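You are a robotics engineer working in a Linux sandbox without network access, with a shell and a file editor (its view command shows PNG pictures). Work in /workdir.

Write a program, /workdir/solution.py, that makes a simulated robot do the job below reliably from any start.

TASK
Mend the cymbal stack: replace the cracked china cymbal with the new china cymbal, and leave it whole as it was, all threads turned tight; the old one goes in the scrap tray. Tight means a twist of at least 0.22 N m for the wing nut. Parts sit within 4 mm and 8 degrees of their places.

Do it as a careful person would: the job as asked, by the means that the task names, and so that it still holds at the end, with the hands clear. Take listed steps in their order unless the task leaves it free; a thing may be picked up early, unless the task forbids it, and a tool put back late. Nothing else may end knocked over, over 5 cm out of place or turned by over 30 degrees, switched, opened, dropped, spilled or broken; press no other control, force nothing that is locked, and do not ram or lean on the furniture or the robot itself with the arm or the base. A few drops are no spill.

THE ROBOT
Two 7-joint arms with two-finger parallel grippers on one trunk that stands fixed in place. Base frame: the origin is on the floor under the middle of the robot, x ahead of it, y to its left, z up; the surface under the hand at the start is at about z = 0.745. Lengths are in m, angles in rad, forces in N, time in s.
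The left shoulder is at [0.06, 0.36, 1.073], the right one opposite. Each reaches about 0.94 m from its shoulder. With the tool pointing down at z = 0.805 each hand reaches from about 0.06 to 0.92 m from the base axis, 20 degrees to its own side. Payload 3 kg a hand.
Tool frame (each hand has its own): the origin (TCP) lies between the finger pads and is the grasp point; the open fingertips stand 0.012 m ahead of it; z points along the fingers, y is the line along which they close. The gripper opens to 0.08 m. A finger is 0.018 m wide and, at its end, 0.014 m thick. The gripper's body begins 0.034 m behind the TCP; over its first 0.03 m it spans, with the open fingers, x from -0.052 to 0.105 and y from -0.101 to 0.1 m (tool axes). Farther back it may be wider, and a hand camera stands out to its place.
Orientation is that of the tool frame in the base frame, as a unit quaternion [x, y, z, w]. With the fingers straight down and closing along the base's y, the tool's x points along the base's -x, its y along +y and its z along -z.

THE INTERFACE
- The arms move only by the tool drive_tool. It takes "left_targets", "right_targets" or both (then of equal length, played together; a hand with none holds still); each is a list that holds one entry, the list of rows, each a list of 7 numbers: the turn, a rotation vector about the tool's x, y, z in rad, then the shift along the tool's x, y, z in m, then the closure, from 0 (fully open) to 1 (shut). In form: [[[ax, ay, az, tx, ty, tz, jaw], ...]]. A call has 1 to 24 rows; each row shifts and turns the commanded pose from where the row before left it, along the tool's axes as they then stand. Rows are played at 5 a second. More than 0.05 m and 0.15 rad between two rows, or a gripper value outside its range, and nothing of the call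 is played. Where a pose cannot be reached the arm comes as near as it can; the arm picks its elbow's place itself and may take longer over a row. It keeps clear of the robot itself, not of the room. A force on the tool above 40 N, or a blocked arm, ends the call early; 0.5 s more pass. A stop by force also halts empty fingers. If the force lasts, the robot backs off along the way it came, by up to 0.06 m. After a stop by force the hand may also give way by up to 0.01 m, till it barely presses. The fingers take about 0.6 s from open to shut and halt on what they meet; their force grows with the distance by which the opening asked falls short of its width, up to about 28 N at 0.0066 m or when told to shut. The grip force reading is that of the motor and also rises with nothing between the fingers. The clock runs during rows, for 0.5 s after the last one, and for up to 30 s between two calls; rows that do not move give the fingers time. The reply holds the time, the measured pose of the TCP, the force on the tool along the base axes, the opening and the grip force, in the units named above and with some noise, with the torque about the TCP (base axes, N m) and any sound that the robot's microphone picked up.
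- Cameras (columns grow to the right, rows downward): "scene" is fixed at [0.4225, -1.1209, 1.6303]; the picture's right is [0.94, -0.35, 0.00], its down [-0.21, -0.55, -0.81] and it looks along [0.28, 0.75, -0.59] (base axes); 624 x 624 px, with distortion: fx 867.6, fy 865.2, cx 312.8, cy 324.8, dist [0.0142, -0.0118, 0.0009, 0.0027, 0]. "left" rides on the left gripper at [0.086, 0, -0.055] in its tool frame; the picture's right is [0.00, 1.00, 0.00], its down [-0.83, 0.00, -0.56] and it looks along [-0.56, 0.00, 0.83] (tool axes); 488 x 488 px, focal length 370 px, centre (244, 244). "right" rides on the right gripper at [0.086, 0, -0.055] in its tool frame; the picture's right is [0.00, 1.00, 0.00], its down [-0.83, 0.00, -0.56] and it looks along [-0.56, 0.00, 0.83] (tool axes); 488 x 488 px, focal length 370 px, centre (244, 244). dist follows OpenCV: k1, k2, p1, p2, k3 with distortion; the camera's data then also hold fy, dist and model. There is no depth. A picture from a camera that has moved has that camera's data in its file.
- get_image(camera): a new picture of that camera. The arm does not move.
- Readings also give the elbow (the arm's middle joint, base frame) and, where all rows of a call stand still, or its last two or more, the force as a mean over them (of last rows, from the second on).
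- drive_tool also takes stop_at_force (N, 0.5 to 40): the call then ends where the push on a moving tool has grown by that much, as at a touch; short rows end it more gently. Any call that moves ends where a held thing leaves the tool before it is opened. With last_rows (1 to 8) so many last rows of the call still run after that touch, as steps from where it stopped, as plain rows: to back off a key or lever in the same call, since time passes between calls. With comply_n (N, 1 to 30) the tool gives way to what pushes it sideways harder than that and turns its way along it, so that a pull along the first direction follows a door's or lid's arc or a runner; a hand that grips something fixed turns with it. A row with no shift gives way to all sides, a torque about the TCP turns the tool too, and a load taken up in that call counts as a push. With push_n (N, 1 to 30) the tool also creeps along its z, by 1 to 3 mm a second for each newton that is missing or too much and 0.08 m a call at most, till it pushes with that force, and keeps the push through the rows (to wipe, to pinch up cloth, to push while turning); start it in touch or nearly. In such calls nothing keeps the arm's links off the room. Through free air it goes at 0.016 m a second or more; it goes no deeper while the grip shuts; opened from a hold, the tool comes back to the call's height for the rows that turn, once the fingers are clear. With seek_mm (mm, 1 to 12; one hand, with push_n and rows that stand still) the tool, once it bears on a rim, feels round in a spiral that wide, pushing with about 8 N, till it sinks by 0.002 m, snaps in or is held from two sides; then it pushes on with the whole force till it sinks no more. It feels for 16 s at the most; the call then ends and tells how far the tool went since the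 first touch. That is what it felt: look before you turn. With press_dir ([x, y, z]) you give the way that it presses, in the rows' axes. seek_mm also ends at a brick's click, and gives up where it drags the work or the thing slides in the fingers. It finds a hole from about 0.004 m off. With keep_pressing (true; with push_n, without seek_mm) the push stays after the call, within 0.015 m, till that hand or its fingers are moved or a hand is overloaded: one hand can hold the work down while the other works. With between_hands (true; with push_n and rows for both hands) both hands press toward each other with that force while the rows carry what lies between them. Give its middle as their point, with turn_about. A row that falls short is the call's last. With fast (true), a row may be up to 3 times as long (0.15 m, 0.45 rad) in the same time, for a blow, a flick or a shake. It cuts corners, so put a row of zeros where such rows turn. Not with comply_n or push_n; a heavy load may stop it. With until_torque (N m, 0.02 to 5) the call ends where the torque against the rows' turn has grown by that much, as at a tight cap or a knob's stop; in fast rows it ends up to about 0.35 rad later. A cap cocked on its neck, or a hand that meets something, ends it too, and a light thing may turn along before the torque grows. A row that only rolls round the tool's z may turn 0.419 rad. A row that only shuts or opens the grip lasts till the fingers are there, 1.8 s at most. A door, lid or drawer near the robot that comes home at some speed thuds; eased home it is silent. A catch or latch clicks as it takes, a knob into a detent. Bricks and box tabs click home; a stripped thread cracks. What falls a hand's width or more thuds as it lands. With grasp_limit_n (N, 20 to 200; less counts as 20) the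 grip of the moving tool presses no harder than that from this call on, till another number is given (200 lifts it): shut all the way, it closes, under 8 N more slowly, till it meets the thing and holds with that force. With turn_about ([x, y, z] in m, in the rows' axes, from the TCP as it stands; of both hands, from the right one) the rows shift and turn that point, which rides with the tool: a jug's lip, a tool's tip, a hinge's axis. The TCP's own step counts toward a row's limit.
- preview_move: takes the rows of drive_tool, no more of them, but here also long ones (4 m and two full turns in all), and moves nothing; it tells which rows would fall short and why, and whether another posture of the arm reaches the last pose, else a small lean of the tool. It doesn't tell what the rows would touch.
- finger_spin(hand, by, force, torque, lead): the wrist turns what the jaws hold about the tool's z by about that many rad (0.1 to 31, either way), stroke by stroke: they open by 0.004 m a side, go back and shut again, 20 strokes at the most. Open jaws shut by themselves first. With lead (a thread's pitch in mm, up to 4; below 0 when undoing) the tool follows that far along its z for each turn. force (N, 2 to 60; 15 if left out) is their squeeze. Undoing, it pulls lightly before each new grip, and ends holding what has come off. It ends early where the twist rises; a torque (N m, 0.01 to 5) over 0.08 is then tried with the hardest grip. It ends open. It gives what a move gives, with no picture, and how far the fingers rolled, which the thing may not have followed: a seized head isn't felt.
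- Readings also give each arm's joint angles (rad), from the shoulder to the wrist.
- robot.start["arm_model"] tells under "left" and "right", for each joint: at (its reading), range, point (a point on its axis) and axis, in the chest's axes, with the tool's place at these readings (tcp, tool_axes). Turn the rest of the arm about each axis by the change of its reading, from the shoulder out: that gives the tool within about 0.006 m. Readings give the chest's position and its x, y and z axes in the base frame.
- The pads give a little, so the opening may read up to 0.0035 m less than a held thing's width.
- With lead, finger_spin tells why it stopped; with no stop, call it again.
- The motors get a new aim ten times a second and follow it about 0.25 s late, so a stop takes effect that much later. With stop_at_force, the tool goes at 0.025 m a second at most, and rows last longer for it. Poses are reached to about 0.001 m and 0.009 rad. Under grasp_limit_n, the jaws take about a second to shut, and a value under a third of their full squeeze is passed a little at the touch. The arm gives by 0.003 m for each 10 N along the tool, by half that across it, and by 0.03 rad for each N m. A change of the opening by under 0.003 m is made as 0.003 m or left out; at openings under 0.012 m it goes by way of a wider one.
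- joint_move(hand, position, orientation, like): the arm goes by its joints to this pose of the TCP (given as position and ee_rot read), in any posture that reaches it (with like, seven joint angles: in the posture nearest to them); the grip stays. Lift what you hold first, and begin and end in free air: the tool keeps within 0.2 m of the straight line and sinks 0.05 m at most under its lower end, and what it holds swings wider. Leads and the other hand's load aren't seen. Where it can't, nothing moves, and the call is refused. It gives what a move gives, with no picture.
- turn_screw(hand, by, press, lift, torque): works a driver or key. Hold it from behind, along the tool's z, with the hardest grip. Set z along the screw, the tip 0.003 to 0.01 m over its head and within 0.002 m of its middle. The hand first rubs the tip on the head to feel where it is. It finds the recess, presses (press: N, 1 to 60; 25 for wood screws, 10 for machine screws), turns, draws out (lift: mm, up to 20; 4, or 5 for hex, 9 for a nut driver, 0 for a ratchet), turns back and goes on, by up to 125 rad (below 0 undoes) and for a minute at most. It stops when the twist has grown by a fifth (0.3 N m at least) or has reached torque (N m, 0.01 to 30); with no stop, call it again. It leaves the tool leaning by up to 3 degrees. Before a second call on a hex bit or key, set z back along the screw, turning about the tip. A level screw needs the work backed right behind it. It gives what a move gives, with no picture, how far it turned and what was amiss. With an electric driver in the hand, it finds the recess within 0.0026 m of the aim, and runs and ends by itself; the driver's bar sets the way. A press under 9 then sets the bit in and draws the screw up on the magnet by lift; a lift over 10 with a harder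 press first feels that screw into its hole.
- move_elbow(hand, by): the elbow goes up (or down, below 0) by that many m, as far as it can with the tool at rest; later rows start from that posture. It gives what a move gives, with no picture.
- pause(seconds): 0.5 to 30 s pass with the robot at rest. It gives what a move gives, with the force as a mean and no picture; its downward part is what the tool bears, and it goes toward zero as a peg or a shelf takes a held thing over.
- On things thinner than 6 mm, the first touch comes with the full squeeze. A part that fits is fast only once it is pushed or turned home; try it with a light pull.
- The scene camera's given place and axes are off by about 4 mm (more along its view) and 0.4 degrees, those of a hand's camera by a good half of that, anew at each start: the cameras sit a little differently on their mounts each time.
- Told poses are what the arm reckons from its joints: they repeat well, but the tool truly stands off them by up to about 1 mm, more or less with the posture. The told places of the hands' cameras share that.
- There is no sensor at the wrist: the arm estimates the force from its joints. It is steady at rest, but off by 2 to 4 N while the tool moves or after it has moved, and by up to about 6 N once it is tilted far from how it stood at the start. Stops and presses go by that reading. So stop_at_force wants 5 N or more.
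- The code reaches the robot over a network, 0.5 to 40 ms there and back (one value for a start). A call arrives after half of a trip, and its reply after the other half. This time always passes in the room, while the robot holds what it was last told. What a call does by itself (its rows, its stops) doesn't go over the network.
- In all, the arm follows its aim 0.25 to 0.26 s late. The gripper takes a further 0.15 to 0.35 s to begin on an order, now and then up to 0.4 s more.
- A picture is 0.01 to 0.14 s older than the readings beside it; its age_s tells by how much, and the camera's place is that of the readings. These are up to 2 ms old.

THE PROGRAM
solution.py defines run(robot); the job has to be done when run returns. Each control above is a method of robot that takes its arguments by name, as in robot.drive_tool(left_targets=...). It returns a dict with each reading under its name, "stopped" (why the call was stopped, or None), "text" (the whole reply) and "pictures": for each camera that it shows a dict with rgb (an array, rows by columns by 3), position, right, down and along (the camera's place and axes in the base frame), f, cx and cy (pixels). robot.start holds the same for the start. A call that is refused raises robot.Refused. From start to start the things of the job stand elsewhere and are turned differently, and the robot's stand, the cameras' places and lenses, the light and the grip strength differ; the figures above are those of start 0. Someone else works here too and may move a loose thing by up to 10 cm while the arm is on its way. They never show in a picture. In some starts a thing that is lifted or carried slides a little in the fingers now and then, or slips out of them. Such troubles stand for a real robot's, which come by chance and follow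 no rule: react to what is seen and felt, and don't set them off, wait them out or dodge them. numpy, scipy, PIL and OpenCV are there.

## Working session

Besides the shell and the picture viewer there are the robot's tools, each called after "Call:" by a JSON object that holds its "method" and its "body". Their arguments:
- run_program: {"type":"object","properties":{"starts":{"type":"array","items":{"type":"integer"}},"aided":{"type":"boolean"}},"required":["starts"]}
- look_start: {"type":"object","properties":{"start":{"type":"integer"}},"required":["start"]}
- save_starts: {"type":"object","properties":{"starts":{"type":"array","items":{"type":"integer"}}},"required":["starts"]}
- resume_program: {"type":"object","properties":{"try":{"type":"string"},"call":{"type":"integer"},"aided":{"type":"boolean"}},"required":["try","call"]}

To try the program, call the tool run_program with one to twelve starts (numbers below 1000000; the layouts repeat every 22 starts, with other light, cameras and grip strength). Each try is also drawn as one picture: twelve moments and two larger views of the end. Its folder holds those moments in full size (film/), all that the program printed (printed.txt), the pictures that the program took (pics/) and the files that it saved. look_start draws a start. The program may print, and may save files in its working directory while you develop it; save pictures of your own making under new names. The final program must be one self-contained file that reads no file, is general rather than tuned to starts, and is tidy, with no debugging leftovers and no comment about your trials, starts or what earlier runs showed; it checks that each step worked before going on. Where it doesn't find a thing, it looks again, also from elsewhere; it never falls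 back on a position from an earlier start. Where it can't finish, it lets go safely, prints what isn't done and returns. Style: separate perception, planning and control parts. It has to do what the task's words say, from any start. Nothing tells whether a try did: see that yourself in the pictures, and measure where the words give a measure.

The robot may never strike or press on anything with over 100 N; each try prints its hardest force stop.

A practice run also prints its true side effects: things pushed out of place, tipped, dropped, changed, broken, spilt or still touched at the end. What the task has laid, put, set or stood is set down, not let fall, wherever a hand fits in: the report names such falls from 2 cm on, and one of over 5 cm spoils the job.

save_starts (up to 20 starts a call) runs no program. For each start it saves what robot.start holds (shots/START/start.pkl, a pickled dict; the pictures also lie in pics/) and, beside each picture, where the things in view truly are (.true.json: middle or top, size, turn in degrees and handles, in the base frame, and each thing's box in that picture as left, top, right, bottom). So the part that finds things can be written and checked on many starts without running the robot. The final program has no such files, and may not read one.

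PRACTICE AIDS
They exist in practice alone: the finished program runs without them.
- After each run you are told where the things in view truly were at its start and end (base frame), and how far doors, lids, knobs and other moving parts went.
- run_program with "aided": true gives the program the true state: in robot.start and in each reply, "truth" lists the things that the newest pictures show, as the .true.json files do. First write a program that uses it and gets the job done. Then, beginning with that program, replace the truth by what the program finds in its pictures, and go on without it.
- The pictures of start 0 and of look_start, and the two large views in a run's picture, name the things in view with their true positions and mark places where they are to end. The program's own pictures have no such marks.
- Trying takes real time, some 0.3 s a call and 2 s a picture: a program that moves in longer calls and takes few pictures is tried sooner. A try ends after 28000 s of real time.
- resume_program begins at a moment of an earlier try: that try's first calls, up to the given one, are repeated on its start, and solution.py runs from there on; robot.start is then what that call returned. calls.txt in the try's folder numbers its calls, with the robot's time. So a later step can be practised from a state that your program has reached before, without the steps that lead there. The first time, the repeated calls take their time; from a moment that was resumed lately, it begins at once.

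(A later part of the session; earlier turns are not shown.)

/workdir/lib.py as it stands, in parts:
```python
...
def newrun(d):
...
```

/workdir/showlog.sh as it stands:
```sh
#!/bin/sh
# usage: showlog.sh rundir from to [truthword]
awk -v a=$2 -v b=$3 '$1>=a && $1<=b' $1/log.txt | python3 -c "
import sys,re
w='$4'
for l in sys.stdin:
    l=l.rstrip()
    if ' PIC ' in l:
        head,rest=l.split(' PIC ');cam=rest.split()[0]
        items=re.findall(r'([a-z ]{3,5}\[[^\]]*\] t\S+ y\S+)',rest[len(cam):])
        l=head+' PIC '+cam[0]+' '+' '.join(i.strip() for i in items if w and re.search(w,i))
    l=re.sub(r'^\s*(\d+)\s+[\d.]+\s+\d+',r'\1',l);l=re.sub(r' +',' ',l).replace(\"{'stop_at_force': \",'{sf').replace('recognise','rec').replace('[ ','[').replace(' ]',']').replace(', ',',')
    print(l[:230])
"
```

Call:
{"method": "run_program", "body": {"starts": [55,56,57,58,59,60,61,62], "aided": true}}

```text
start 55: the program ran to its end; ended at 826 s after 558 calls; force stops 0; side effects: none; picture: runs/029_start55/film.png
truly, at the start (base frame, m): cymbal felt middle [0.785, 0.095, 0.845], turned -90.0 degrees; new china cymbal middle [0.81, -0.15, 0.796], turned -90.0 degrees; small bell cymbal middle [0.785, 0.095, 0.823], turned -90.0 degrees; wing nut middle [0.785, 0.095, 0.865], turned -90.0 degrees; cracked china cymbal middle [0.785, 0.095, 0.801], turned -90.0 degrees; scrap top [0.865, -0.377, 0.758], turned -90.0 degrees; cymbal kit board middle [0.85, -0.15, 0.783], turned -90.0 degrees; table cymbal stand middle [0.785, 0.095, 0.81], turned -90.0 degrees
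truly, at the end (base frame, m): cymbal felt middle [0.704, 0.207, 0.763], turned 156.0 degrees; cymbal felt middle [0.754, 0.304, 0.754], turned -72.0 degrees; new china cymbal middle [0.784, 0.095, 0.801], turned -90.0 degrees; small bell cymbal middle [0.634, 0.224, 0.758], turned -83.0 degrees; wing nut middle [0.745, 0.399, 0.756], turned -1.0 degrees; cracked china cymbal middle [0.865, -0.379, 0.773], turned -135.0 degrees; scrap top [0.865, -0.377, 0.758], turned -90.0 degrees; scrap tray middle [0.865, -0.377, 0.766], turned -90.0 degrees; table cymbal stand middle [0.785, 0.095, 0.81], turned -90.0 degrees; cymbal kit board middle [0.85, -0.15, 0.783], turned -90.0 degrees; yellow band t-shirt middle [0.962, 0.358, 0.78], its own corners (two of the hem, then the upper outer ends) [[1.004, 0.384, 0.746], [0.964, 0.347, 0.746], [0.849, 0.385, 0.746], [0.932, 0.394, 0.746]], the middle of its top edge [0.93, 0.379, 0.803], 16% lying open
Gave up putting on the middle felt: the middle felt was not found. Not done: putting on the middle felt, putting on the bell cymbal, putting on the top felt, tightening the wing nut
calls 558 sim 825.8 real 1208 DROP top felt | 130:top felt slipped | 187:['heard: thud'] | DROP middle felt | 190:middle felt slipped | DROP cracked china | 233:cracked china slipped | DROP cracked china | 276:cracked china slipped | 359:middle felt is not between fingers | DROP middle felt | 386:middle felt slipped | 414:middle felt was not found | 443:middle felt was not found | 470:middle felt was not found | 499:middle felt was not found | 528:middle felt was not found | 555:middle felt was not found

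start 56: the program ran to its end; ended at 788 s after 558 calls; force stops 0; side effects: none; picture: runs/029_start56/film.png
truly, at the start (base frame, m): cymbal felt middle [0.785, 0.095, 0.845], turned -90.0 degrees; new china cymbal middle [0.81, -0.15, 0.796], turned -90.0 degrees; small bell cymbal middle [0.785, 0.095, 0.823], turned -90.0 degrees; wing nut middle [0.785, 0.095, 0.865], turned -90.0 degrees; cracked china cymbal middle [0.785, 0.095, 0.801], turned -90.0 degrees; scrap top [0.865, -0.377, 0.758], turned -90.0 degrees; table cymbal stand middle [0.785, 0.095, 0.81], turned -90.0 degrees; cymbal kit board middle [0.85, -0.15, 0.783], turned -90.0 degrees
truly, at the end (base frame, m): cymbal felt middle [0.785, 0.095, 0.844], turned -93.0 degrees; new china cymbal middle [0.786, 0.094, 0.8], turned -91.0 degrees; small bell cymbal middle [0.785, 0.094, 0.822], turned -90.0 degrees; wing nut middle [0.785, 0.095, 0.864], turned -151.0 degrees; cracked china cymbal middle [0.865, -0.377, 0.773], turned -133.0 degrees; scrap top [0.865, -0.377, 0.758], turned -90.0 degrees; scrap tray middle [0.865, -0.377, 0.766], turned -90.0 degrees; table cymbal stand middle [0.785, 0.095, 0.81], turned -91.0 degrees; cymbal kit board middle [0.85, -0.15, 0.783], turned -90.0 degrees; yellow band t-shirt middle [0.962, 0.358, 0.78], its own corners (two of the hem, then the upper outer ends) [[1.004, 0.384, 0.746], [0.964, 0.347, 0.746], [0.849, 0.385, 0.746], [0.932, 0.394, 0.746]], the middle of its top edge [0.93, 0.379, 0.803], 16% lying open
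The stack is mended, its nut bore 0.54 N m, and the cracked china is in the tray.
calls 558 sim 788.3 real 1587 DROP cracked china | 218:cracked china slipped | twist 0.63 after 7 deg | twist 0.54 after 6 deg

start 57: the program ran to its end; ended at 397 s after 264 calls; force stops 0; side effects: none; picture: runs/029_start57/film.png
truly, at the start (base frame, m): cymbal felt middle [0.785, 0.095, 0.845], turned -90.0 degrees; new china cymbal middle [0.81, -0.15, 0.796], turned -90.0 degrees; small bell cymbal middle [0.785, 0.095, 0.823], turned -90.0 degrees; wing nut middle [0.785, 0.095, 0.865], turned -90.0 degrees; cracked china cymbal middle [0.785, 0.095, 0.801], turned -90.0 degrees; scrap top [0.865, -0.377, 0.758], turned -90.0 degrees; table cymbal stand middle [0.785, 0.095, 0.81], turned -90.0 degrees; cymbal kit board middle [0.85, -0.15, 0.783], turned -90.0 degrees
truly, at the end (base frame, m): new china cymbal middle [0.81, -0.15, 0.796], turned -90.0 degrees; small bell cymbal middle [0.785, 0.095, 0.823], turned -90.0 degrees; cracked china cymbal middle [0.785, 0.095, 0.801], turned -90.0 degrees; scrap top [0.865, -0.377, 0.758], turned -90.0 degrees; scrap tray middle [0.865, -0.377, 0.766], turned -90.0 degrees; table cymbal stand middle [0.785, 0.095, 0.81], turned -90.0 degrees; cymbal kit board middle [0.85, -0.15, 0.783], turned -90.0 degrees; yellow band t-shirt middle [0.962, 0.358, 0.78], its own corners (two of the hem, then the upper outer ends) [[1.004, 0.384, 0.746], [0.964, 0.347, 0.746], [0.849, 0.385, 0.746], [0.932, 0.394, 0.746]], the middle of its top edge [0.93, 0.379, 0.803], 16% lying open
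Gave up taking off the top felt: the fingers do not get round the top felt. Not done: taking off the top felt, taking off the bell cymbal, taking off the middle felt, taking off the cracked china, clearing the left hand, putting the cracked china in the scrap tray, fetching the new china, clearing the right hand, putting on the new china, putting on the middle felt, putting on the bell cymbal, putting on the top felt, tightening the wing nut
calls 264 sim 396.7 real 708 DROP top felt | 128:top felt slipped | 140:top felt is not between fingers | 148:top felt is not between fingers | 155:top felt is not between fingers | 181:grip on top felt is not as wide as it should be | 208:grip on top felt is not as wide as it should be | 253:grip on top felt is not as wide as it should be | 261:fingers do not get round top felt

start 58: the program ran to its end; ended at 378 s after 200 calls; force stops 0; side effects: none; picture: runs/029_start58/film.png
truly, at the start (base frame, m): cymbal felt middle [0.785, 0.195, 0.845], turned -90.0 degrees; new china cymbal middle [0.81, -0.05, 0.796], turned -90.0 degrees; small bell cymbal middle [0.785, 0.195, 0.823], turned -90.0 degrees; wing nut middle [0.785, 0.195, 0.865], turned -90.0 degrees; cracked china cymbal middle [0.785, 0.195, 0.801], turned -90.0 degrees; scrap top [0.865, -0.277, 0.758], turned -90.0 degrees; cymbal kit board middle [0.85, -0.05, 0.783], turned -90.0 degrees; scrap tray middle [0.865, -0.277, 0.766], turned -90.0 degrees
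truly, at the end (base frame, m): cymbal felt middle [0.786, 0.194, 0.845], turned -84.0 degrees; new china cymbal middle [0.81, -0.05, 0.796], turned -90.0 degrees; small bell cymbal middle [0.785, 0.195, 0.823], turned -87.0 degrees; wing nut middle [0.768, 0.337, 0.756], turned -1.0 degrees; cracked china cymbal middle [0.786, 0.193, 0.801], turned -85.0 degrees; scrap top [0.865, -0.277, 0.758], turned -90.0 degrees; table cymbal stand middle [0.785, 0.195, 0.81], turned -90.0 degrees; scrap tray middle [0.865, -0.277, 0.766], turned -90.0 degrees; yellow band t-shirt middle [0.962, 0.458, 0.78], its own corners (two of the hem, then the upper outer ends) [[1.004, 0.484, 0.746], [0.965, 0.447, 0.746], [0.849, 0.485, 0.746], [0.932, 0.494, 0.746]], the middle of its top edge [0.93, 0.479, 0.803], 16% lying open
Gave up undoing the wing nut: the fingers do not get round the wing nut. Not done: undoing the wing nut, taking off the top felt, taking off the bell cymbal, taking off the middle felt, taking off the cracked china, clearing the left hand, putting the cracked china in the scrap tray, fetching the new china, clearing the right hand, putting on the new china, putting on the middle felt, putting on the bell cymbal, putting on the top felt, tightening the wing nut
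calls 200 sim 378.4 real 772 112:['heard: thud'] | DROP wing nut | 115:wing nut slipped | 129:fingers do not get round wing nut | 140:fingers do not get round wing nut | 151:fingers do not get round wing nut | 162:fingers do not get round wing nut | 173:fingers do not get round wing nut | 184:fingers do not get round wing nut | 195:fingers do not get round wing nut

start 59: the program ran to its end; ended at 1005 s after 711 calls; force stops 0; side effects: none; picture: runs/029_start59/film.png
truly, at the start (base frame, m): cymbal felt middle [0.785, 0.095, 0.845], turned -90.0 degrees; new china cymbal middle [0.81, -0.15, 0.796], turned -90.0 degrees; small bell cymbal middle [0.785, 0.095, 0.823], turned -90.0 degrees; wing nut middle [0.785, 0.095, 0.865], turned -90.0 degrees; cracked china cymbal middle [0.785, 0.095, 0.801], turned -90.0 degrees; scrap top [0.865, -0.377, 0.758], turned -90.0 degrees; table cymbal stand middle [0.785, 0.095, 0.81], turned -90.0 degrees
truly, at the end (base frame, m): cymbal felt middle [0.786, 0.095, 0.844], turned -86.0 degrees; new china cymbal middle [0.787, 0.094, 0.8], turned -85.0 degrees; small bell cymbal middle [0.787, 0.094, 0.822], turned -93.0 degrees; wing nut middle [0.786, 0.095, 0.864], turned -92.0 degrees; cracked china cymbal middle [0.866, -0.378, 0.773], turned -128.0 degrees; scrap top [0.865, -0.377, 0.758], turned -90.0 degrees; scrap tray middle [0.865, -0.377, 0.766], turned -90.0 degrees; table cymbal stand middle [0.786, 0.095, 0.81], turned -92.0 degrees; cymbal kit board middle [0.85, -0.15, 0.783], turned -90.0 degrees; yellow band t-shirt middle [0.962, 0.358, 0.78], its own corners (two of the hem, then the upper outer ends) [[1.004, 0.384, 0.746], [0.964, 0.347, 0.746], [0.849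, 0.385, 0.746], [0.932, 0.394, 0.746]], the middle of its top edge [0.93, 0.379, 0.803], 16% lying open
The stack is mended, its nut bore 0.53 N m, and the cracked china is in the tray.
calls 711 sim 1004.5 real 1907 188:['heard: thud'] | DROP cracked china | 191:cracked china slipped | slide3 | DROP new china | 257:new china slipped | 270:fingers do not get round new china | 336:['heard: thud'] | DROP middle felt | 339:middle felt slipped | 353:middle felt is not between fingers | 476:['heard: thud'] | DROP wing nut | 479:wing nut slipped | twist 0.54 after 60 deg | twist 0.53 after 28 deg

start 60: the program ran to its end; ended at 650 s after 453 calls; force stops 0; side effects: none; picture: runs/029_start60/film.png
truly, at the start (base frame, m): cymbal felt middle [0.785, 0.095, 0.845], turned -90.0 degrees; new china cymbal middle [0.81, -0.15, 0.796], turned -90.0 degrees; small bell cymbal middle [0.785, 0.095, 0.823], turned -90.0 degrees; wing nut middle [0.785, 0.095, 0.865], turned -90.0 degrees; cracked china cymbal middle [0.785, 0.095, 0.801], turned -90.0 degrees; scrap top [0.865, -0.377, 0.758], turned -90.0 degrees
truly, at the end (base frame, m): cymbal felt middle [0.785, 0.095, 0.825], turned -80.0 degrees; new china cymbal middle [0.785, 0.094, 0.801], turned -80.0 degrees; small bell cymbal middle [0.649, 0.202, 0.758], turned -83.0 degrees; cracked china cymbal middle [0.864, -0.376, 0.773], turned -130.0 degrees; scrap top [0.865, -0.377, 0.758], turned -90.0 degrees; scrap tray middle [0.865, -0.377, 0.766], turned -90.0 degrees; table cymbal stand middle [0.785, 0.095, 0.81], turned -90.0 degrees; cymbal kit board middle [0.85, -0.15, 0.783], turned -90.0 degrees; yellow band t-shirt middle [0.962, 0.358, 0.78], its own corners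 (two of the hem, then the upper outer ends) [[1.004, 0.384, 0.746], [0.964, 0.347, 0.746], [0.849, 0.385, 0.746], [0.932, 0.394, 0.746]], the middle of its top edge [0.93, 0.379, 0.803], 16% lying open
Gave up putting on the bell cymbal: the fingers do not get round the bell cymbal. Not done: putting on the bell cymbal, putting on the top felt, tightening the wing nut
calls 453 sim 649.6 real 1044 DROP cracked china | 197:cracked china slipped | DROP cracked china | 237:cracked china slipped | DROP new china | 303:new china slipped | 377:bell cymbal slipped | 387:fingers do not get round bell cymbal | 398:fingers do not get round bell cymbal | 409:fingers do not get round bell cymbal | 419:fingers do not get round bell cymbal | 429:fingers do not get round bell cymbal | 439:fingers do not get round bell cymbal | 449:fingers do not get round bell cymbal

start 61: the program ran to its end; ended at 1100 s after 813 calls; force stops 0; side effects: none; picture: runs/029_start61/film.png
truly, at the start (base frame, m): cymbal felt middle [0.785, 0.095, 0.845], turned -90.0 degrees; new china cymbal middle [0.81, -0.15, 0.796], turned -90.0 degrees; small bell cymbal middle [0.785, 0.095, 0.823], turned -90.0 degrees; wing nut middle [0.785, 0.095, 0.865], turned -90.0 degrees; cracked china cymbal middle [0.785, 0.095, 0.801], turned -90.0 degrees; scrap top [0.865, -0.377, 0.758], turned -90.0 degrees; table cymbal stand middle [0.785, 0.095, 0.81], turned -90.0 degrees
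truly, at the end (base frame, m): cymbal felt middle [0.783, 0.095, 0.844], turned 87.0 degrees; new china cymbal middle [0.782, 0.095, 0.799], turned -81.0 degrees; small bell cymbal middle [0.783, 0.095, 0.822], turned -92.0 degrees; wing nut middle [0.784, 0.095, 0.864], turned -132.0 degrees; cracked china cymbal middle [0.866, -0.374, 0.773], turned -133.0 degrees; scrap top [0.865, -0.377, 0.758], turned -90.0 degrees; scrap tray middle [0.865, -0.377, 0.766], turned -90.0 degrees; table cymbal stand middle [0.784, 0.095, 0.81], turned -91.0 degrees; cymbal kit board middle [0.85, -0.15, 0.783], turned -90.0 degrees; yellow band t-shirt middle [0.962, 0.358, 0.78], its own corners (two of the hem, then the upper outer ends) [[1.004, 0.384, 0.746], [0.964, 0.347, 0.746], [0.849, 0.385, 0.746], [0.932, 0.394, 0.746]], the middle of its top edge [0.93, 0.379, 0.803], 16% lying open
The stack is mended, its nut bore 0.32 N m, and the cracked china is in the tray.
calls 813 sim 1099.8 real 1918 131:['heard: thud'] | DROP top felt | 134:top felt slipped | DROP cracked china | 247:cracked china slipped | DROP new china | 293:new china slipped | 331:['heard: thud'] | DROP new china | 334:new china slipped | 465:top felt slipped | 475:top felt is not between fingers | DROP top felt | 500:top felt slipped | 533:left hand cannot get to [0.8 0.1 0.9] | 570:left hand cannot get to [0.8 0.1 0.9] | slide4 | slide5 | twist 0.32 after 36 deg | twist 0.42 after 18 deg

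start 62: the program ran to its end; ended at 929 s after 704 calls; force stops 0; side effects: none; picture: runs/029_start62/film.png
truly, at the start (base frame, m): cymbal felt middle [0.785, 0.095, 0.845], turned -90.0 degrees; new china cymbal middle [0.81, -0.15, 0.796], turned -90.0 degrees; small bell cymbal middle [0.785, 0.095, 0.823], turned -90.0 degrees; wing nut middle [0.785, 0.095, 0.865], turned -90.0 degrees; cracked china cymbal middle [0.785, 0.095, 0.801], turned -90.0 degrees; scrap top [0.865, -0.377, 0.758], turned -90.0 degrees; table cymbal stand middle [0.785, 0.095, 0.81], turned -90.0 degrees; cymbal kit board middle [0.85, -0.15, 0.783], turned -90.0 degrees; yellow band t-shirt middle [0.962, 0.358, 0.78], its own corners (two of the hem, then the upper outer ends) [[1.004, 0.384, 0.746], [0.964, 0.347, 0.746], [0.849, 0.385, 0.746], [0.932, 0.394, 0.746]], the middle of its top edge [0.93, 0.379, 0.803], 16% lying open
truly, at the end (base frame, m): cymbal felt middle [0.785, 0.095, 0.844], turned -93.0 degrees; new china cymbal middle [0.785, 0.093, 0.8], turned -81.0 degrees; small bell cymbal middle [0.785, 0.095, 0.822], turned -92.0 degrees; wing nut middle [0.785, 0.095, 0.864], turned -68.0 degrees; cracked china cymbal middle [0.864, -0.377, 0.773], turned -135.0 degrees; scrap top [0.865, -0.377, 0.758], turned -90.0 degrees; scrap tray middle [0.865, -0.377, 0.766], turned -90.0 degrees; table cymbal stand middle [0.785, 0.094, 0.81], turned -91.0 degrees; cymbal kit board middle [0.85, -0.15, 0.783], turned -90.0 degrees; yellow band t-shirt middle [0.962, 0.358, 0.78], its own corners (two of the hem, then the upper outer ends) [[1.004, 0.384, 0.746], [0.964, 0.347, 0.746], [0.849, 0.385, 0.746], [0.932, 0.394, 0.746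]], the middle of its top edge [0.93, 0.379, 0.803], 16% lying open
The stack is mended, its nut bore 0.33 N m, and the cracked china is in the tray.
calls 704 sim 929.0 real 1967 DROP new china | 236:new china slipped | DROP middle felt | 305:middle felt slipped | twist -0.14 after 66 deg | twist 0.31 after 16 deg | twist 0.05 after 66 deg | twist 0.35 after 7 deg | twist 0.33 after 4 deg
```

```bash
cd /workdir; ./showlog.sh runs/029_start60 366 410 small | grep -v "free_hand" | cut -c1-190; echo; ./showlog.sh runs/029_start58 116 141 wing | grep -v "free_hand" | cut -c1-170
```

```text
366 l 1 [631.8 225.2 850.2] y-3.37 F [0.9,-1.1,0.5] Mz 0.12 w 0.08 0.0
367 l 2 [631.9 225.2 850.2] y-3.38 F [0.8,-0.9,-0.1] Mz 0.1 w 0.08 0.2
368 l 17 [632.4 224.9 771.1] y-3.38 F [0.8,-0.3,1.7] Mz 0.09 w 0.08 0.1 {sf8}
369 PIC l small[635,224,758] t0 y-83.0
369 fit rec [635.3 224.9 770.2] d [-0. 0.1 -0.1] tilt 0.0 yaw 6 score 0.63 seen 0.71 tier 0
370 l 2 [632.3 224.9 771.1] y-3.38 F [0.9,-0.2,1.8] Mz 0.09 w 0.08 0.1
371 l 2 [631. 225.4 771.] y-3.38 F [1.2,-0.7,1.0] Mz 0.09 w 0.08 0.0
372 l 2 [631. 225.4 771.] y-3.38 F [1.3,-0.7,0.8] Mz 0.09 w 0.08 0.0
373 l 1 [630.9 225.4 771.1] y-3.38 F [1.1,-0.3,0.2] Mz 0.11 w 0.0497 24.9
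373 >> lift bell cymbal
374 l 10 [631.4 225.1 812.2] y-3.38 F [-0.4,-0.4,-2.7] Mz -0.02 w 0.0497 25.2 {sf10}
375 PIC l small[636,224,799] t0 y-83.0
375 fit held [636. 224.7 811.7] d [-0. -0.1 0.2] tilt 0.6 yaw 6 score 0.65 seen 0.70 tier 0
375 >> thread_on bell cymbal
375 >> aim_at_rod bell cymbal
376 l 9 [662.1 180.7 880.7] y-3.43 F [-0.1,-0.3,0.3] Mz 0.07 w 0.0 18.5 ['stopped in row 4 (left hand): the held thing left the tool; the commanded pose is now the ']
377 PIC l small[649,202,758] t0 y-83.0
377 !! SETBACK the bell cymbal has slipped out of the fingers
378 l 1 [662.1 180.7 880.8] y-3.43 F [0.8,0.0,-0.3] Mz 0.03 w 0.0598 0.1
379 l 8 [661.9 180.5 914.9] y-3.43 F [0.8,-1.0,-1.5] Mz 0.04 w 0.0598 0.0 {sf12}
379 >> put_on bell cymbal
379 >> sight_stack
380 l 7 [782.3 95.8 915.8] y-3.49 F [-0.9,-0.6,-1.3] Mz 0.19 w 0.0598 0.0
381 PIC l small[649,202,758] t0 y-83.0
381 fit rec_rod [785.6 95.2 866.7] d [-0.3 0.1 0.] tilt 0.0 yaw 0 score 0.69 seen 0.94
381 fit rec_rod [786. 95.3 866.7] d [0.4 0.1 0.] tilt 0.0 yaw 0 score 0.71 seen 1.00
381 >> locate bell cymbal
382 l 8 [658.1 181.8 850.8] y-3.43 F [-0.1,0.6,1.2] Mz 0.17 w 0.0598 0.0
383 PIC l small[649,202,758] t0 y-83.0
383 fit rec [651.6 183.8 758.1] d [-10.5 2.3 -12.9] tilt 29.0 yaw 2 score 0.51 seen 0.93 tier 2
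383 swing -0.03
383 >> reach_round bell cymbal
384 l 1 [658.1 181.8 850.9] y-3.43 F [-0.2,0.7,1.0] Mz 0.17 w 0.0798 0.1
385 l 7 [648.5 183. 851.4] y-3.59 F [-0.8,0.9,-1.2] Mz -0.04 w 0.0798 0.1
386 l 20 [648.2 183.5 783.4] y-3.59 F [-0.7,1.5,1.1] Mz -0.01 w 0.0798 0.0 {sf8} ['stopped in row 17 (left hand): the force on the tool changed by as much as was asked; the ']
387 l 14 [648. 183.9 782.5] y-3.59 F [0.0,0.6,3.1] Mz -0.01 w 0.0796 0.1 {sf8} ['stopped in row 5 (left hand): the force on the tool changed by as much as was asked; the c']
387 !! SETBACK the fingers do not get round the bell cymbal
388 l 24 [647.2 182.8 898.4] y-3.59 F [0.6,1.3,-2.2] Mz -0.25 w 0.0798 0.1 {sf12}
389 l 4 [646.9 182. 913.1] y-3.59 F [0.9,0.7,-2.8] Mz -0.22 w 0.0798 0.0 {sf12}
390 l 3 [648.2 184.4 914.1] y-3.59 F [0.3,1.1,-1.0] Mz -0.09 w 0.0798 0.1 {sf12}
390 >> put_on bell cymbal
390 >> sight_stack
391 l 7 [782.5 95.1 917.5] y-3.49 F [0.0,0.0,-1.8] Mz 0.19 w 0.0798 0.1
392 PIC l small[649,201,758] t0 y-83.0
392 fit rec_rod [785.2 95. 866.7] d [-0.8 -0.3 0.] tilt 0.0 yaw 0 score 0.71 seen 1.00
392 fit rec_rod [785.9 95.1 866.7] d [0.7 0.1 0.] tilt 0.0 yaw 0 score 0.76 seen 1.00
392 >> locate bell cymbal
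393 l 9 [648.3 184.7 837.1] y-3.44 F [0.4,0.0,2.8] Mz -0.07 w 0.0798 0.1
394 PIC l small[649,201,758] t0 y-83.0
394 fit rec [644.6 174.4 749.5] d [-7. -9.4 -8.6] tilt 30.1 yaw 2 score 0.53 seen 1.00 tier 1
394 swing -0.3
394 >> reach_round bell cymbal
395 l 1 [648.3 184.6 837.2] y-3.44 F [0.5,0.0,2.7] Mz -0.1 w 0.0798 0.0
396 l 8 [641.3 175.2 837.8] y-3.88 F [0.5,2.3,-0.8] Mz -0.07 w 0.0798 0.0
397 l 19 [640.9 174.3 780.7] y-3.88 F [0.1,1.6,-0.7] Mz 0.07 w 0.0798 0.1 {sf8} ['stopped in row 13 (left hand): the force on the tool changed by as much as was asked; the ']
398 l 16 [641.1 174.3 780.7] y-3.88 F [-0.2,-0.2,0.0] Mz -0.01 w 0.08 0.1 {sf8} ['stopped in row 3 (left hand): the force on the tool changed by as much as was asked; the c']
398 !! SETBACK the fingers do not get round the bell cymbal
399 l 24 [641.8 175.7 899.5] y-3.88 F [-0.4,1.0,-2.3] Mz -0.01 w 0.0798 0.0 {sf12}
400 l 4 [641.3 176.2 914.] y-3.88 F [1.1,0.5,-2.2] Mz -0.07 w 0.0798 0.2 {sf12}
401 l 3 [641.4 174.1 915.1] y-3.88 F [-0.2,1.3,-1.9] Mz -0.04 w 0.0798 0.1 {sf12}
401 >> put_on bell cymbal
401 >> sight_stack
402 l 8 [781.6 95.3 916.1] y-3.49 F [-1.3,-0.5,-0.1] Mz 0.16 w 0.0798 0.1
403 PIC l small[649,201,758] t0 y-83.0
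403 fit rec_rod [785.3 94.9 866.7] d [-0.6 -0.3 0.] tilt 0.0 yaw 0 score 0.69 seen 0.99
403 fit rec_rod [785.7 95.1 866.7] d [0.4 0.2 0.] tilt 0.0 yaw 0 score 0.77 seen 1.00
403 >> locate bell cymbal
404 l 9 [640.9 175.8 829.9] y-3.45 F [1.9,0.3,-0.2] Mz 0.07 w 0.0798 0.1
405 PIC l small[649,201,758] t0 y-83.0
405 fit rec [646. 176. 750.2] d [1.5 1.6 0.7] tilt 30.1 yaw 2 score 0.48 seen 0.96 tier 0
405 swing 0.3
405 >> reach_round bell cymbal
406 l 1 [641.1 175.7 829.] y-3.45 F [1.8,0.0,0.0] Mz 0.12 w 0.0798 0.0
407 l 7 [642.3 174.8 829.7] y-3.32 F [1.4,1.5,-1.2] Mz -0.05 w 0.0798 0.1
408 l 17 [642.3 174.7 785.9] y-3.32 F [0.6,2.0,1.0] Mz -0.12 w 0.0797 0.1 {sf8} ['stopped in row 11 (left hand): the force on the tool changed by as much as was asked; the ']
409 l 19 [642.2 174.4 785.4] y-3.32 F [-0.1,0.9,0.7] Mz -0.09 w 0.0797 0.1 {sf8} ['stopped in row 4 (left hand): the force on the tool changed by as much as was asked; the c']
409 !! SETBACK the fingers do not get round the bell cymbal
410 l 24 [641.6 174.9 904.4] y-3.32 F [-0.3,1.8,-3.9] Mz -0.15 w 0.0798 0.1 {sf12}

116 l 1 [756.4 409.6 851.6] y0.00 F [-0.4,1.4,-0.2] Mz 0.0 w 0.0602 0.0
117 l 14 [757.3 409.9 915.3] y0.00 F [0.2,0.7,-1.8] Mz 0.0 w 0.0602 0.1 {sf12}
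117 >> take_off_nut
117 >> locate wing nut
118 l 24 [752.5 408.9 847.8] y-2.73 F [-1.1,-0.5,-0.6] Mz -0.01 w 0.0602 0.0
119 l 5 [751.9 409.4 838.4] y-3.07 F [-0.7,-0.5,0.1] Mz -0.12 w 0.0602 0.1
120 PIC l wing [768,337,756] t0 y-1.0
120 fit rec [758.1 405.5 756.8] d [2. -4.5 -2.2] tilt 0.0 yaw -28 score 0.11 seen 1.00 tier 0 NONE
121 l 8 [716.5 406.5 1045.4] y-3.07 F [-1.7,-0.5,-1.9] Mz -0.23 w 0.0602 0.0
122 PIC l wing [768,337,756] t0 y-1.0
122 search 0.023 (array([768.1,338.7,758.1]),-3,0)
123 l 9 [765. 337.1 838.1] y-3.17 F [-1.7,0.6,-0.3] Mz -0.08 w 0.0602 0.1
124 PIC l wing [768,337,756] t0 y-1.0
124 fit rec [767.8 338.4 756.6] d [-0.4 -0.3 -1.5] tilt 0.0 yaw -2 score 0.60 seen 1.00 tier 0
124 swing 0.0
124 >> reach_round wing nut
125 l 1 [764.9 337.2 838.2] y-3.17 F [-1.7,0.6,-0.3] Mz -0.09 w 0.0572 0.0
126 l 24 [768.3 338.1 839.] y-0.38 F [-0.4,1.1,-0.9] Mz -0.04 w 0.0572 0.0
127 l 4 [768.3 338.1 839.] y-0.03 F [-1.4,1.8,-0.7] Mz 0.07 w 0.0572 0.0
128 l 17 [769.3 337.6 774.7] y-0.03 F [-0.5,3.0,0.0] Mz -0.14 w 0.0572 0.1 {sf8} ['stopped in row 16 (left hand): the force on the tool changed by as much as was asked; t
129 l 9 [768.9 338.1 772.7] y-0.03 F [0.7,-0.2,2.3] Mz 0.09 w 0.0572 0.0 {sf8} ['stopped in row 5 (left hand): the force on the tool changed by as much as was asked; the 
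129 !! SETBACK the fingers do not get round the wing nut
130 l 24 [768.2 334.9 890.1] y-0.04 F [-0.3,0.8,-1.7] Mz -0.09 w 0.0572 0.1 {sf12}
131 l 6 [768.2 334.2 913.9] y-0.04 F [-0.7,0.4,-2.6] Mz -0.08 w 0.0572 0.0 {sf12}
132 l 4 [769.3 338.4 915.4] y-0.04 F [-1.4,0.0,-1.3] Mz 0.0 w 0.0572 0.1 {sf12}
132 >> take_off_nut
132 >> locate wing nut
133 l 24 [763.9 337.4 845.2] y-2.82 F [-1.2,0.4,-1.8] Mz -0.02 w 0.0572 0.1
134 l 5 [763.9 337.7 836.2] y-3.17 F [-1.1,0.7,-1.3] Mz -0.07 w 0.0572 0.0
135 PIC l wing [768,337,756] t0 y-1.0
135 fit rec [767.4 338.7 755.8] d [-0.4 0.3 -0.8] tilt 0.0 yaw -2 score 0.59 seen 1.00 tier 0
135 swing 0.0
135 >> reach_round wing nut
136 l 1 [763.9 337.7 836.1] y-3.17 F [-1.1,0.7,-1.3] Mz -0.08 w 0.0572 0.1
137 l 24 [767.2 337.4 836.7] y-0.38 F [-0.3,0.5,-2.1] Mz -0.06 w 0.0572 0.0
138 l 4 [767.5 337.8 836.4] y-0.04 F [-0.3,0.5,-0.9] Mz -0.15 w 0.0572 0.0
139 l 17 [767.8 337.9 775.2] y-0.04 F [-0.4,1.1,0.8] Mz -0.13 w 0.0572 0.0 {sf8} ['stopped in row 15 (left hand): the force on the tool changed by as much as was asked; t
140 l 9 [768.2 337.9 773.4] y-0.04 F [-1.6,2.5,2.1] Mz -0.02 w 0.0572 0.1 {sf8} ['stopped in row 5 (left hand): the force on the tool changed by as much as was asked; the
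140 !! SETBACK the fingers do not get round the wing nut
141 l 24 [767.9 335.6 889.8] y-0.04 F [0.0,1.1,-2.1] Mz -0.12 w 0.0572 0.1 {sf12}
```

```bash
cd /workdir && ./showlog.sh runs/029_start57 128 182 felt | grep -E "PIC|fit|search|!!|swing" | cut -c1-150; echo; ./showlog.sh runs/029_start55 384 414 felt | grep -E "PIC|fit|search|!!|swing" | cut -c1-150 | head -20; echo; ./showlog.sh runs/029_start61 458 575 felt | grep -E "PIC|fit|search|!!|swing|>> (thr|lift|set)|stopped" | cut -c1-150
```

```text
128 PIC l felt[769,290,762] t90 y-2.0
128 !! SETBACK the top felt has slipped out of the fingers
132 PIC l felt[769,290,762] t90 y-2.0
132 fit rec [761.5 237.3 763.7] d [1.1 -4.7 0.7] tilt 0.0 yaw 0 score 0.06 seen 1.00 tier 0 NONE
134 PIC l felt[769,290,762] t90 y-2.0
134 search 0.0175 (array([561.8,351.9,803.6]),-8,41)
136 PIC l felt[769,290,762] t90 y-2.0
136 fit rec [554.3 352.4 805.1] d [-7.5 0.5 1.4] tilt 37.2 yaw -3 score 0.44 seen 1.00 tier 1
136 swing 0.0
140 PIC l felt[769,290,762] t90 y-2.0
140 fit rec [556.3 349.4 803.8] d [2. -3. -1.3] tilt 37.2 yaw -3 score 0.26 seen 1.00 tier 0 NONE
140 !! SETBACK the top felt is not between the fingers
144 PIC l felt[769,290,762] t90 y-2.0
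144 fit rec [547.9 351.4 807.7] d [-6.4 -1. 2.7] tilt 37.2 yaw -3 score 0.45 seen 1.00 tier 0
144 swing 0.0
148 PIC l felt[769,290,762] t90 y-2.0
148 fit rec [546.1 353.4 809.] d [-1.8 2. 1.2] tilt 37.2 yaw -3 score 0.27 seen 1.00 tier 0 NONE
148 !! SETBACK the top felt is not between the fingers
151 PIC l felt[769,290,762] t90 y-2.0
151 fit rec [543.2 349.9 812.] d [-4.7 -1.5 4.2] tilt 37.2 yaw -3 score 0.47 seen 1.00 tier 0
151 swing 0.0
155 PIC l felt[769,290,762] t90 y-2.0
155 fit rec [539.4 349.3 811.5] d [-3.8 -0.6 -0.4] tilt 37.2 yaw -3 score 0.33 seen 1.00 tier 0 NONE
155 !! SETBACK the top felt is not between the fingers
158 PIC l felt[769,290,762] t90 y-2.0
158 fit rec [541.3 351.4 803.1] d [-1.9 1.5 -8.9] tilt 32.3 yaw 2 score 0.49 seen 1.00 tier 1
158 swing 0.0
162 PIC l felt[769,290,762] t90 y-2.0
162 fit rec [538.2 357.5 807.9] d [-3.1 6.1 4.9] tilt 35.3 yaw 5 score 0.40 seen 0.85 tier 1
181 !! SETBACK the grip on the top felt is not as wide as it should be

386 PIC l felt[785,95,805] t0 y-90.0 felt[704,207,763] t89 y156.0 felt[754,304,754] t0 y-72.0
386 !! SETBACK the middle felt has slipped out of the fingers
390 PIC l felt[785,95,805] t0 y-90.0 felt[704,207,763] t89 y156.0 felt[754,304,754] t0 y-72.0
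390 fit rec_rod [784.8 93.5 867.1] d [-1.1 0. 0.] tilt 0.0 yaw 0 score 0.65 seen 0.92
390 fit rec_rod [785.9 93.6 867.1] d [1.1 0.1 0.] tilt 0.0 yaw 0 score 0.66 seen 1.00
392 PIC l felt[785,95,805] t0 y-90.0 felt[704,207,763] t89 y156.0 felt[754,304,754] t0 y-72.0
392 fit rec [739.6 110.8 761.9] d [-2.9 1.2 -1.1] tilt 0.0 yaw 0 score 0.20 seen 1.00 tier 0 NONE
394 PIC l felt[704,207,763] t89 y156.0 felt[754,304,754] t0 y-72.0
394 search 0.0175 (array([752.3,285.8,788.3]),-5,28)
396 PIC l felt[704,207,763] t89 y156.0 felt[754,304,754] t0 y-72.0
396 fit rec [750.9 290.2 784.1] d [-1.4 4.4 -4.1] tilt 27.8 yaw -5 score 0.18 seen 1.00 tier 0 NONE
398 PIC l felt[704,207,763] t89 y156.0 felt[754,304,754] t0 y-72.0
398 search 0.0175 None
400 PIC l felt[704,207,763] t89 y156.0 felt[754,304,754] t0 y-72.0
400 search 0.0175 None
402 PIC l felt[704,207,763] t89 y156.0 felt[754,304,754] t0 y-72.0
402 search 0.0175 (array([738.2,291.8,797.1]),0,35)
404 PIC l felt[704,207,763] t89 y156.0 felt[754,304,754] t0 y-72.0
404 fit rec [743. 289.6 794.5] d [4.8 -2.3 -2.6] tilt 35.0 yaw 0 score 0.15 seen 1.00 tier 0 NONE
406 PIC l felt[704,207,763] t89 y156.0 felt[754,304,754] t0 y-72.0

460 l 3 [751.3 303.6 766.1] y-2.74 F [0.1,2.5,-2.8] Mz -0.28 w 0.0325 1.8 ['stopped in row 2 (left hand): the held thing left the tool; the commanded 
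463 l 3 [751.2 303.5 766.3] y-2.74 F [-0.2,2.5,-2.3] Mz -0.26 w 0.0313 4.7 ['stopped in row 3 (left hand): the held thing left the tool; the commanded
463 >> lift top felt
465 PIC l felt[754,305,754] t0 y-37.0
465 !! SETBACK the top felt has slipped out of the fingers
469 PIC l felt[785,95,825] t0 y-83.0 felt[754,305,754] t0 y-37.0
469 fit rec_rod [784.7 94. 867.1] d [-0.7 0.2 0.] tilt 0.0 yaw 0 score 0.54 seen 0.91
469 fit rec_rod [785.2 93.8 867.1] d [0.6 -0.2 0.] tilt 0.0 yaw 0 score 0.60 seen 1.00
471 PIC l felt[754,305,754] t0 y-37.0
471 fit rec [753.4 304.4 762.] d [3. 1.1 -1.] tilt 3.6 yaw 0 score 0.79 seen 1.00 tier 2
471 swing -0.27
475 PIC l felt[693,384,754] t0 y-32.0
475 fit rec [755.1 307.3 762.] d [1.7 2.9 0.] tilt 3.6 yaw 0 score 0.09 seen 1.00 tier 0 NONE
475 !! SETBACK the top felt is not between the fingers
480 PIC l felt[785,95,825] t0 y-83.0 felt[693,384,754] t0 y-32.0
480 fit rec_rod [784.6 94.1 867.1] d [-0.7 0.3 0.] tilt 0.0 yaw 0 score 0.54 seen 0.90
480 fit rec_rod [785. 93.9 867.1] d [0.4 -0.2 0.] tilt 0.0 yaw 0 score 0.54 seen 1.00
482 PIC l felt[693,384,754] t0 y-32.0
482 fit rec [754. 308.9 763.2] d [0.6 4.5 1.2] tilt 3.6 yaw 0 score 0.08 seen 1.00 tier 0 NONE
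484 PIC l felt[693,384,754] t0 y-32.0
484 search 0.0175 (array([691.2,385.1,758.8]),0,0)
486 PIC l felt[693,384,754] t0 y-32.0
486 fit rec [692.5 383.8 762.1] d [1.2 -1.2 3.3] tilt 0.0 yaw 0 score 0.73 seen 1.00 tier 0
486 swing -0.39
490 PIC l felt[693,384,754] t0 y-32.0
490 fit rec [693. 383.7 763.3] d [0.5 -0.2 1.3] tilt 0.0 yaw 0 score 0.73 seen 1.00 tier 0
494 >> lift top felt
496 PIC l felt[693,385,794] t0 y-32.0
496 fit held [693.4 384. 802.8] d [-0.1 0.3 -0.3] tilt 0.8 yaw 160 score 0.71 seen 0.82 tier 0
496 >> thread_on top felt
500 PIC l felt[785,95,825] t0 y-83.0 felt[660,185,754] t0 y84.0
500 !! SETBACK the top felt has slipped out of the fingers
504 PIC l felt[785,95,825] t0 y-83.0 felt[660,185,754] t0 y84.0
504 fit rec_rod [785. 94.1 867.1] d [-0. 0.2 0.] tilt 0.0 yaw 0 score 0.55 seen 0.90
504 fit rec_rod [785.4 93.9 867.1] d [0.4 -0.2 0.] tilt 0.0 yaw 0 score 0.59 seen 1.00
506 PIC l felt[785,95,825] t0 y-83.0 felt[660,185,754] t0 y84.0
506 fit rec [740.2 112.9 760.1] d [-1.8 3.4 -2.9] tilt 0.0 yaw 0 score 0.17 seen 1.00 tier 0 NONE
508 PIC l felt[660,185,754] t0 y84.0
508 search 0.0175 (array([657.2,186.1,757.1]),0,0)
510 PIC l felt[660,185,754] t0 y84.0
510 fit rec [659. 184.6 762.1] d [1.8 -1.4 5.1] tilt 0.0 yaw 0 score 0.74 seen 1.00 tier 0
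510 swing -0.07
514 PIC l felt[660,185,754] t0 y84.0
514 fit rec [659.6 184.3 763.6] d [0.5 -0.3 1.5] tilt 0.0 yaw 0 score 0.73 seen 1.00 tier 0
519 l 1 [657. 186.3 765.] y-3.49 F [-0.2,2.0,-1.0] Mz -0.09 w 0.0323 0.5 ['stopped in row 1 (left hand): the held thing left the tool; the commanded p
520 >> lift top felt
522 PIC l felt[660,186,793] t0 y84.0
522 fit held [659.9 184.8 802.1] d [-0.1 0.3 -0.6] tilt 0.8 yaw 160 score 0.70 seen 0.82 tier 0
522 >> thread_on top felt
524 PIC l felt[785,95,825] t0 y-83.0 felt[746,109,889] t0 y84.0
524 fit held [745.3 108.3 898.] d [-0. 0. -0.] tilt 0.7 yaw 160 score 0.67 seen 0.82 tier 0
524 fit rec_rod [784.6 94.2 867.1] d [-0.8 0.4 0.] tilt 0.0 yaw 0 score 0.57 seen 0.85
524 fit rec_rod [784.6 94.2 867.1] d [0.1 -0. 0.] tilt 0.0 yaw 0 score 0.67 seen 1.00
529 PIC l felt[785,95,825] t0 y-83.0 felt[759,105,892] t0 y84.0
529 fit held [758.6 104.6 900.6] d [0. 0. 0.1] tilt 1.4 yaw 160 score 0.66 seen 0.82 tier 0
533 !! SETBACK the left hand cannot get to [0.8 0.1 0.9]
540 PIC l felt[785,95,825] t0 y-83.0 felt[755,305,754] t0 y99.0
540 fit rec_rod [784.8 94.5 867.1] d [-0.5 0.7 0.] tilt 0.0 yaw 0 score 0.53 seen 0.79
540 fit rec_rod [785.2 95.2 867.1] d [0.4 0.7 0.] tilt 0.0 yaw 0 score 0.52 seen 1.00
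542 PIC l felt[755,305,754] t0 y99.0
542 fit rec [754.8 304.1 763.1] d [-0.7 0.4 0.8] tilt 1.1 yaw 15 score 0.76 seen 1.00 tier 0
542 swing 0.0
546 PIC l felt[755,305,754] t0 y99.0
546 fit rec [755.2 303.8 763.9] d [0.4 -0.3 0.8] tilt 1.1 yaw 15 score 0.71 seen 1.00 tier 0
551 l 3 [751.9 304.5 765.4] y-3.22 F [-0.2,2.2,-1.3] Mz -0.11 w 0.0274 13.5 ['stopped in row 1 (left hand): the held thing left the tool; the commande
557 >> lift top felt
559 PIC l felt[755,304,793] t0 y99.0
559 fit held [755.3 303.8 801.7] d [-0.1 -0.2 -0.7] tilt 1.3 yaw 175 score 0.71 seen 0.82 tier 0
559 >> thread_on top felt
561 PIC l felt[785,95,825] t0 y-83.0 felt[746,111,889] t0 y83.0
561 fit held [745.6 109.5 898.] d [-0. -0. -0.6] tilt 1.1 yaw 160 score 0.68 seen 0.82 tier 0
561 fit rec_rod [784.4 93.5 867.1] d [-0.8 -1.7 0.] tilt 0.0 yaw 0 score 0.55 seen 0.85
561 fit rec_rod [784.3 93.7 867.1] d [-0.1 0.2 0.] tilt 0.0 yaw 0 score 0.60 seen 1.00
566 PIC l felt[785,95,825] t0 y-83.0 felt[761,106,894] t1 y84.0
566 fit held [761. 105.7 902.3] d [-0. 0. -0.] tilt 2.1 yaw 160 score 0.68 seen 0.82 tier 0
570 !! SETBACK the left hand cannot get to [0.8 0.1 0.9]
```

```bash
cd /workdir && ./showlog.sh runs/029_start61 524 536 felt | cut -c1-190; ./showlog.sh runs/029_start61 562 571 felt | cut -c1-190; python3 - <<'E'
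from lib import *
def pic(d,k):
    r=newrun(d);return cv2.imread(r[k]['file'])
a=[pic('runs/029_start61',529),pic('runs/029_start60',383),pic('runs/029_start57',134)]
b=[pic('runs/029_start55',394),pic('runs/029_start57',136),pic('runs/029_start58',124)]
cv2.imwrite('tw2.png',cv2.resize(np.vstack([np.hstack(a),np.hstack(b)]),None,fx=.85,fy=.85,interpolation=cv2.INTER_AREA))
E
```

```text
524 PIC l felt[785,95,825] t0 y-83.0 felt[746,109,889] t0 y84.0
524 fit held [745.3 108.3 898.] d [-0. 0. -0.] tilt 0.7 yaw 160 score 0.67 seen 0.82 tier 0
524 fit rec_rod [784.6 94.2 867.1] d [-0.8 0.4 0.] tilt 0.0 yaw 0 score 0.57 seen 0.85
524 fit rec_rod [784.6 94.2 867.1] d [0.1 -0. 0.] tilt 0.0 yaw 0 score 0.67 seen 1.00
525 l 4 [751.9 107.3 899.3] y-3.50 F [0.8,3.0,-1.9] Mz -0.21 w 0.0329 2.4 ['left hand out of reach,approached as far as the arm can: row 1 (row 1: joint 5,6 at its ']
526 l 8 [753.1 106.5 900.2] y-3.50 F [-0.5,2.4,-1.5] Mz -0.11 w 0.0329 3.0 {sf8} ['left hand out of reach,approached as far as the arm can: row 1 (row 1: joint 5,6 at its ']
527 l 17 [754.2 106.5 901.1] y-3.50 F [-0.5,2.7,-2.0] Mz -0.07 w 0.0329 2.7 {sf8} ['left hand out of reach,approached as far as the arm can: row 2 (row 2: joint 5,6 at its ']
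528 l 17 [755.8 106.3 903.] y-3.50 F [-1.5,2.2,-1.4] Mz -0.08 w 0.0329 2.0 {sf8} ['left hand out of reach,approached as far as the arm can: row 2 (row 2: joint 5,6 at its ']
529 PIC l felt[785,95,825] t0 y-83.0 felt[759,105,892] t0 y84.0
529 fit held [758.6 104.6 900.6] d [0. 0. 0.1] tilt 1.4 yaw 160 score 0.66 seen 0.82 tier 0
530 l 2 [756.7 106.4 901.9] y-3.50 F [-0.2,2.4,-0.8] Mz -0.1 w 0.0329 2.4 ['left hand out of reach,approached as far as the arm can: row 1 (row 1: joint 5,6 at its ']
531 l 2 [757.4 106.3 902.] y-3.49 F [-0.8,1.8,-2.0] Mz -0.18 w 0.0329 2.2 ['left hand out of reach,approached as far as the arm can: row 1 (row 1: joint 5,6 at its ']
532 l 2 [758.5 106. 901.6] y-3.49 F [-2.2,0.7,-1.2] Mz -0.14 w 0.0329 1.9 ['left hand out of reach,approached as far as the arm can: row 1 (row 1: joint 5,6 at its ']
533 l 2 [758.5 105.9 901.8] y-3.49 F [-2.3,0.6,-1.1] Mz -0.11 w 0.0329 3.5 ['left hand out of reach,approached as far as the arm can: row 1 (row 1: joint 5,6 at its ']
533 !! SETBACK the left hand cannot get to [0.8 0.1 0.9]
533 >> free_hand
534 l 10 [752. 304.6 816.6] y-3.22 F [0.6,1.8,-1.6] Mz -0.15 w 0.0329 2.2
535 l 19 [752.5 304.4 764.7] y-3.22 F [-0.2,1.8,2.8] Mz -0.04 w 0.0329 2.8 {sf8}
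536 l 1 [752.1 304.3 763.4] y-3.22 F [-0.1,1.3,-1.9] Mz -0.06 w 0.0598 0.1
562 l 4 [752. 108.3 901.4] y-3.49 F [-1.2,1.9,-0.8] Mz -0.15 w 0.0329 2.3 ['left hand out of reach,approached as far as the arm can: row 1 (row 1: joint 5,6 at its ']
563 l 8 [753.4 107.3 901.8] y-3.49 F [0.5,1.4,-2.0] Mz -0.11 w 0.0329 2.2 {sf8} ['left hand out of reach,approached as far as the arm can: row 1 (row 1: joint 5,6 at its ']
564 l 17 [754.2 107.5 902.4] y-3.49 F [-0.7,1.6,-1.2] Mz -0.05 w 0.0329 2.8 {sf8} ['left hand out of reach,approached as far as the arm can: row 2 (row 2: joint 5,6 at its ']
565 l 17 [758.4 107.6 905.7] y-3.48 F [-0.9,1.1,-1.9] Mz 0.01 w 0.0329 2.2 {sf8} ['left hand out of reach,approached as far as the arm can: row 8 (row 8: joint 5,6 at its ']
566 PIC l felt[785,95,825] t0 y-83.0 felt[761,106,894] t1 y84.0
566 fit held [761. 105.7 902.3] d [-0. 0. -0.] tilt 2.1 yaw 160 score 0.68 seen 0.82 tier 0
567 l 2 [759.2 107.3 904.7] y-3.48 F [-0.7,1.6,-2.2] Mz 0.04 w 0.0329 2.3 ['left hand out of reach,approached as far as the arm can: row 1 (row 1: joint 5,6 at its ']
568 l 2 [760. 106.4 904.6] y-3.48 F [0.1,1.0,-2.2] Mz 0.02 w 0.0329 2.6 ['left hand out of reach,approached as far as the arm can: row 1 (row 1: joint 5,6 at its ']
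569 l 2 [761.8 106.2 904.6] y-3.48 F [-1.1,2.2,-2.4] Mz -0.06 w 0.0329 1.8 ['left hand out of reach,approached as far as the arm can: row 1 (row 1: joint 5,6 at its ']
570 l 2 [763. 106.3 904.4] y-3.48 F [-0.6,1.2,-2.5] Mz -0.02 w 0.0329 2.7 ['left hand out of reach,approached as far as the arm can: row 1 (row 1: joint 5,6 at its ']
570 !! SETBACK the left hand cannot get to [0.8 0.1 0.9]
570 >> free_hand
571 l 10 [751.9 304.9 818.1] y-3.23 F [0.8,1.4,0.1] Mz -0.1 w 0.0329 2.5
```

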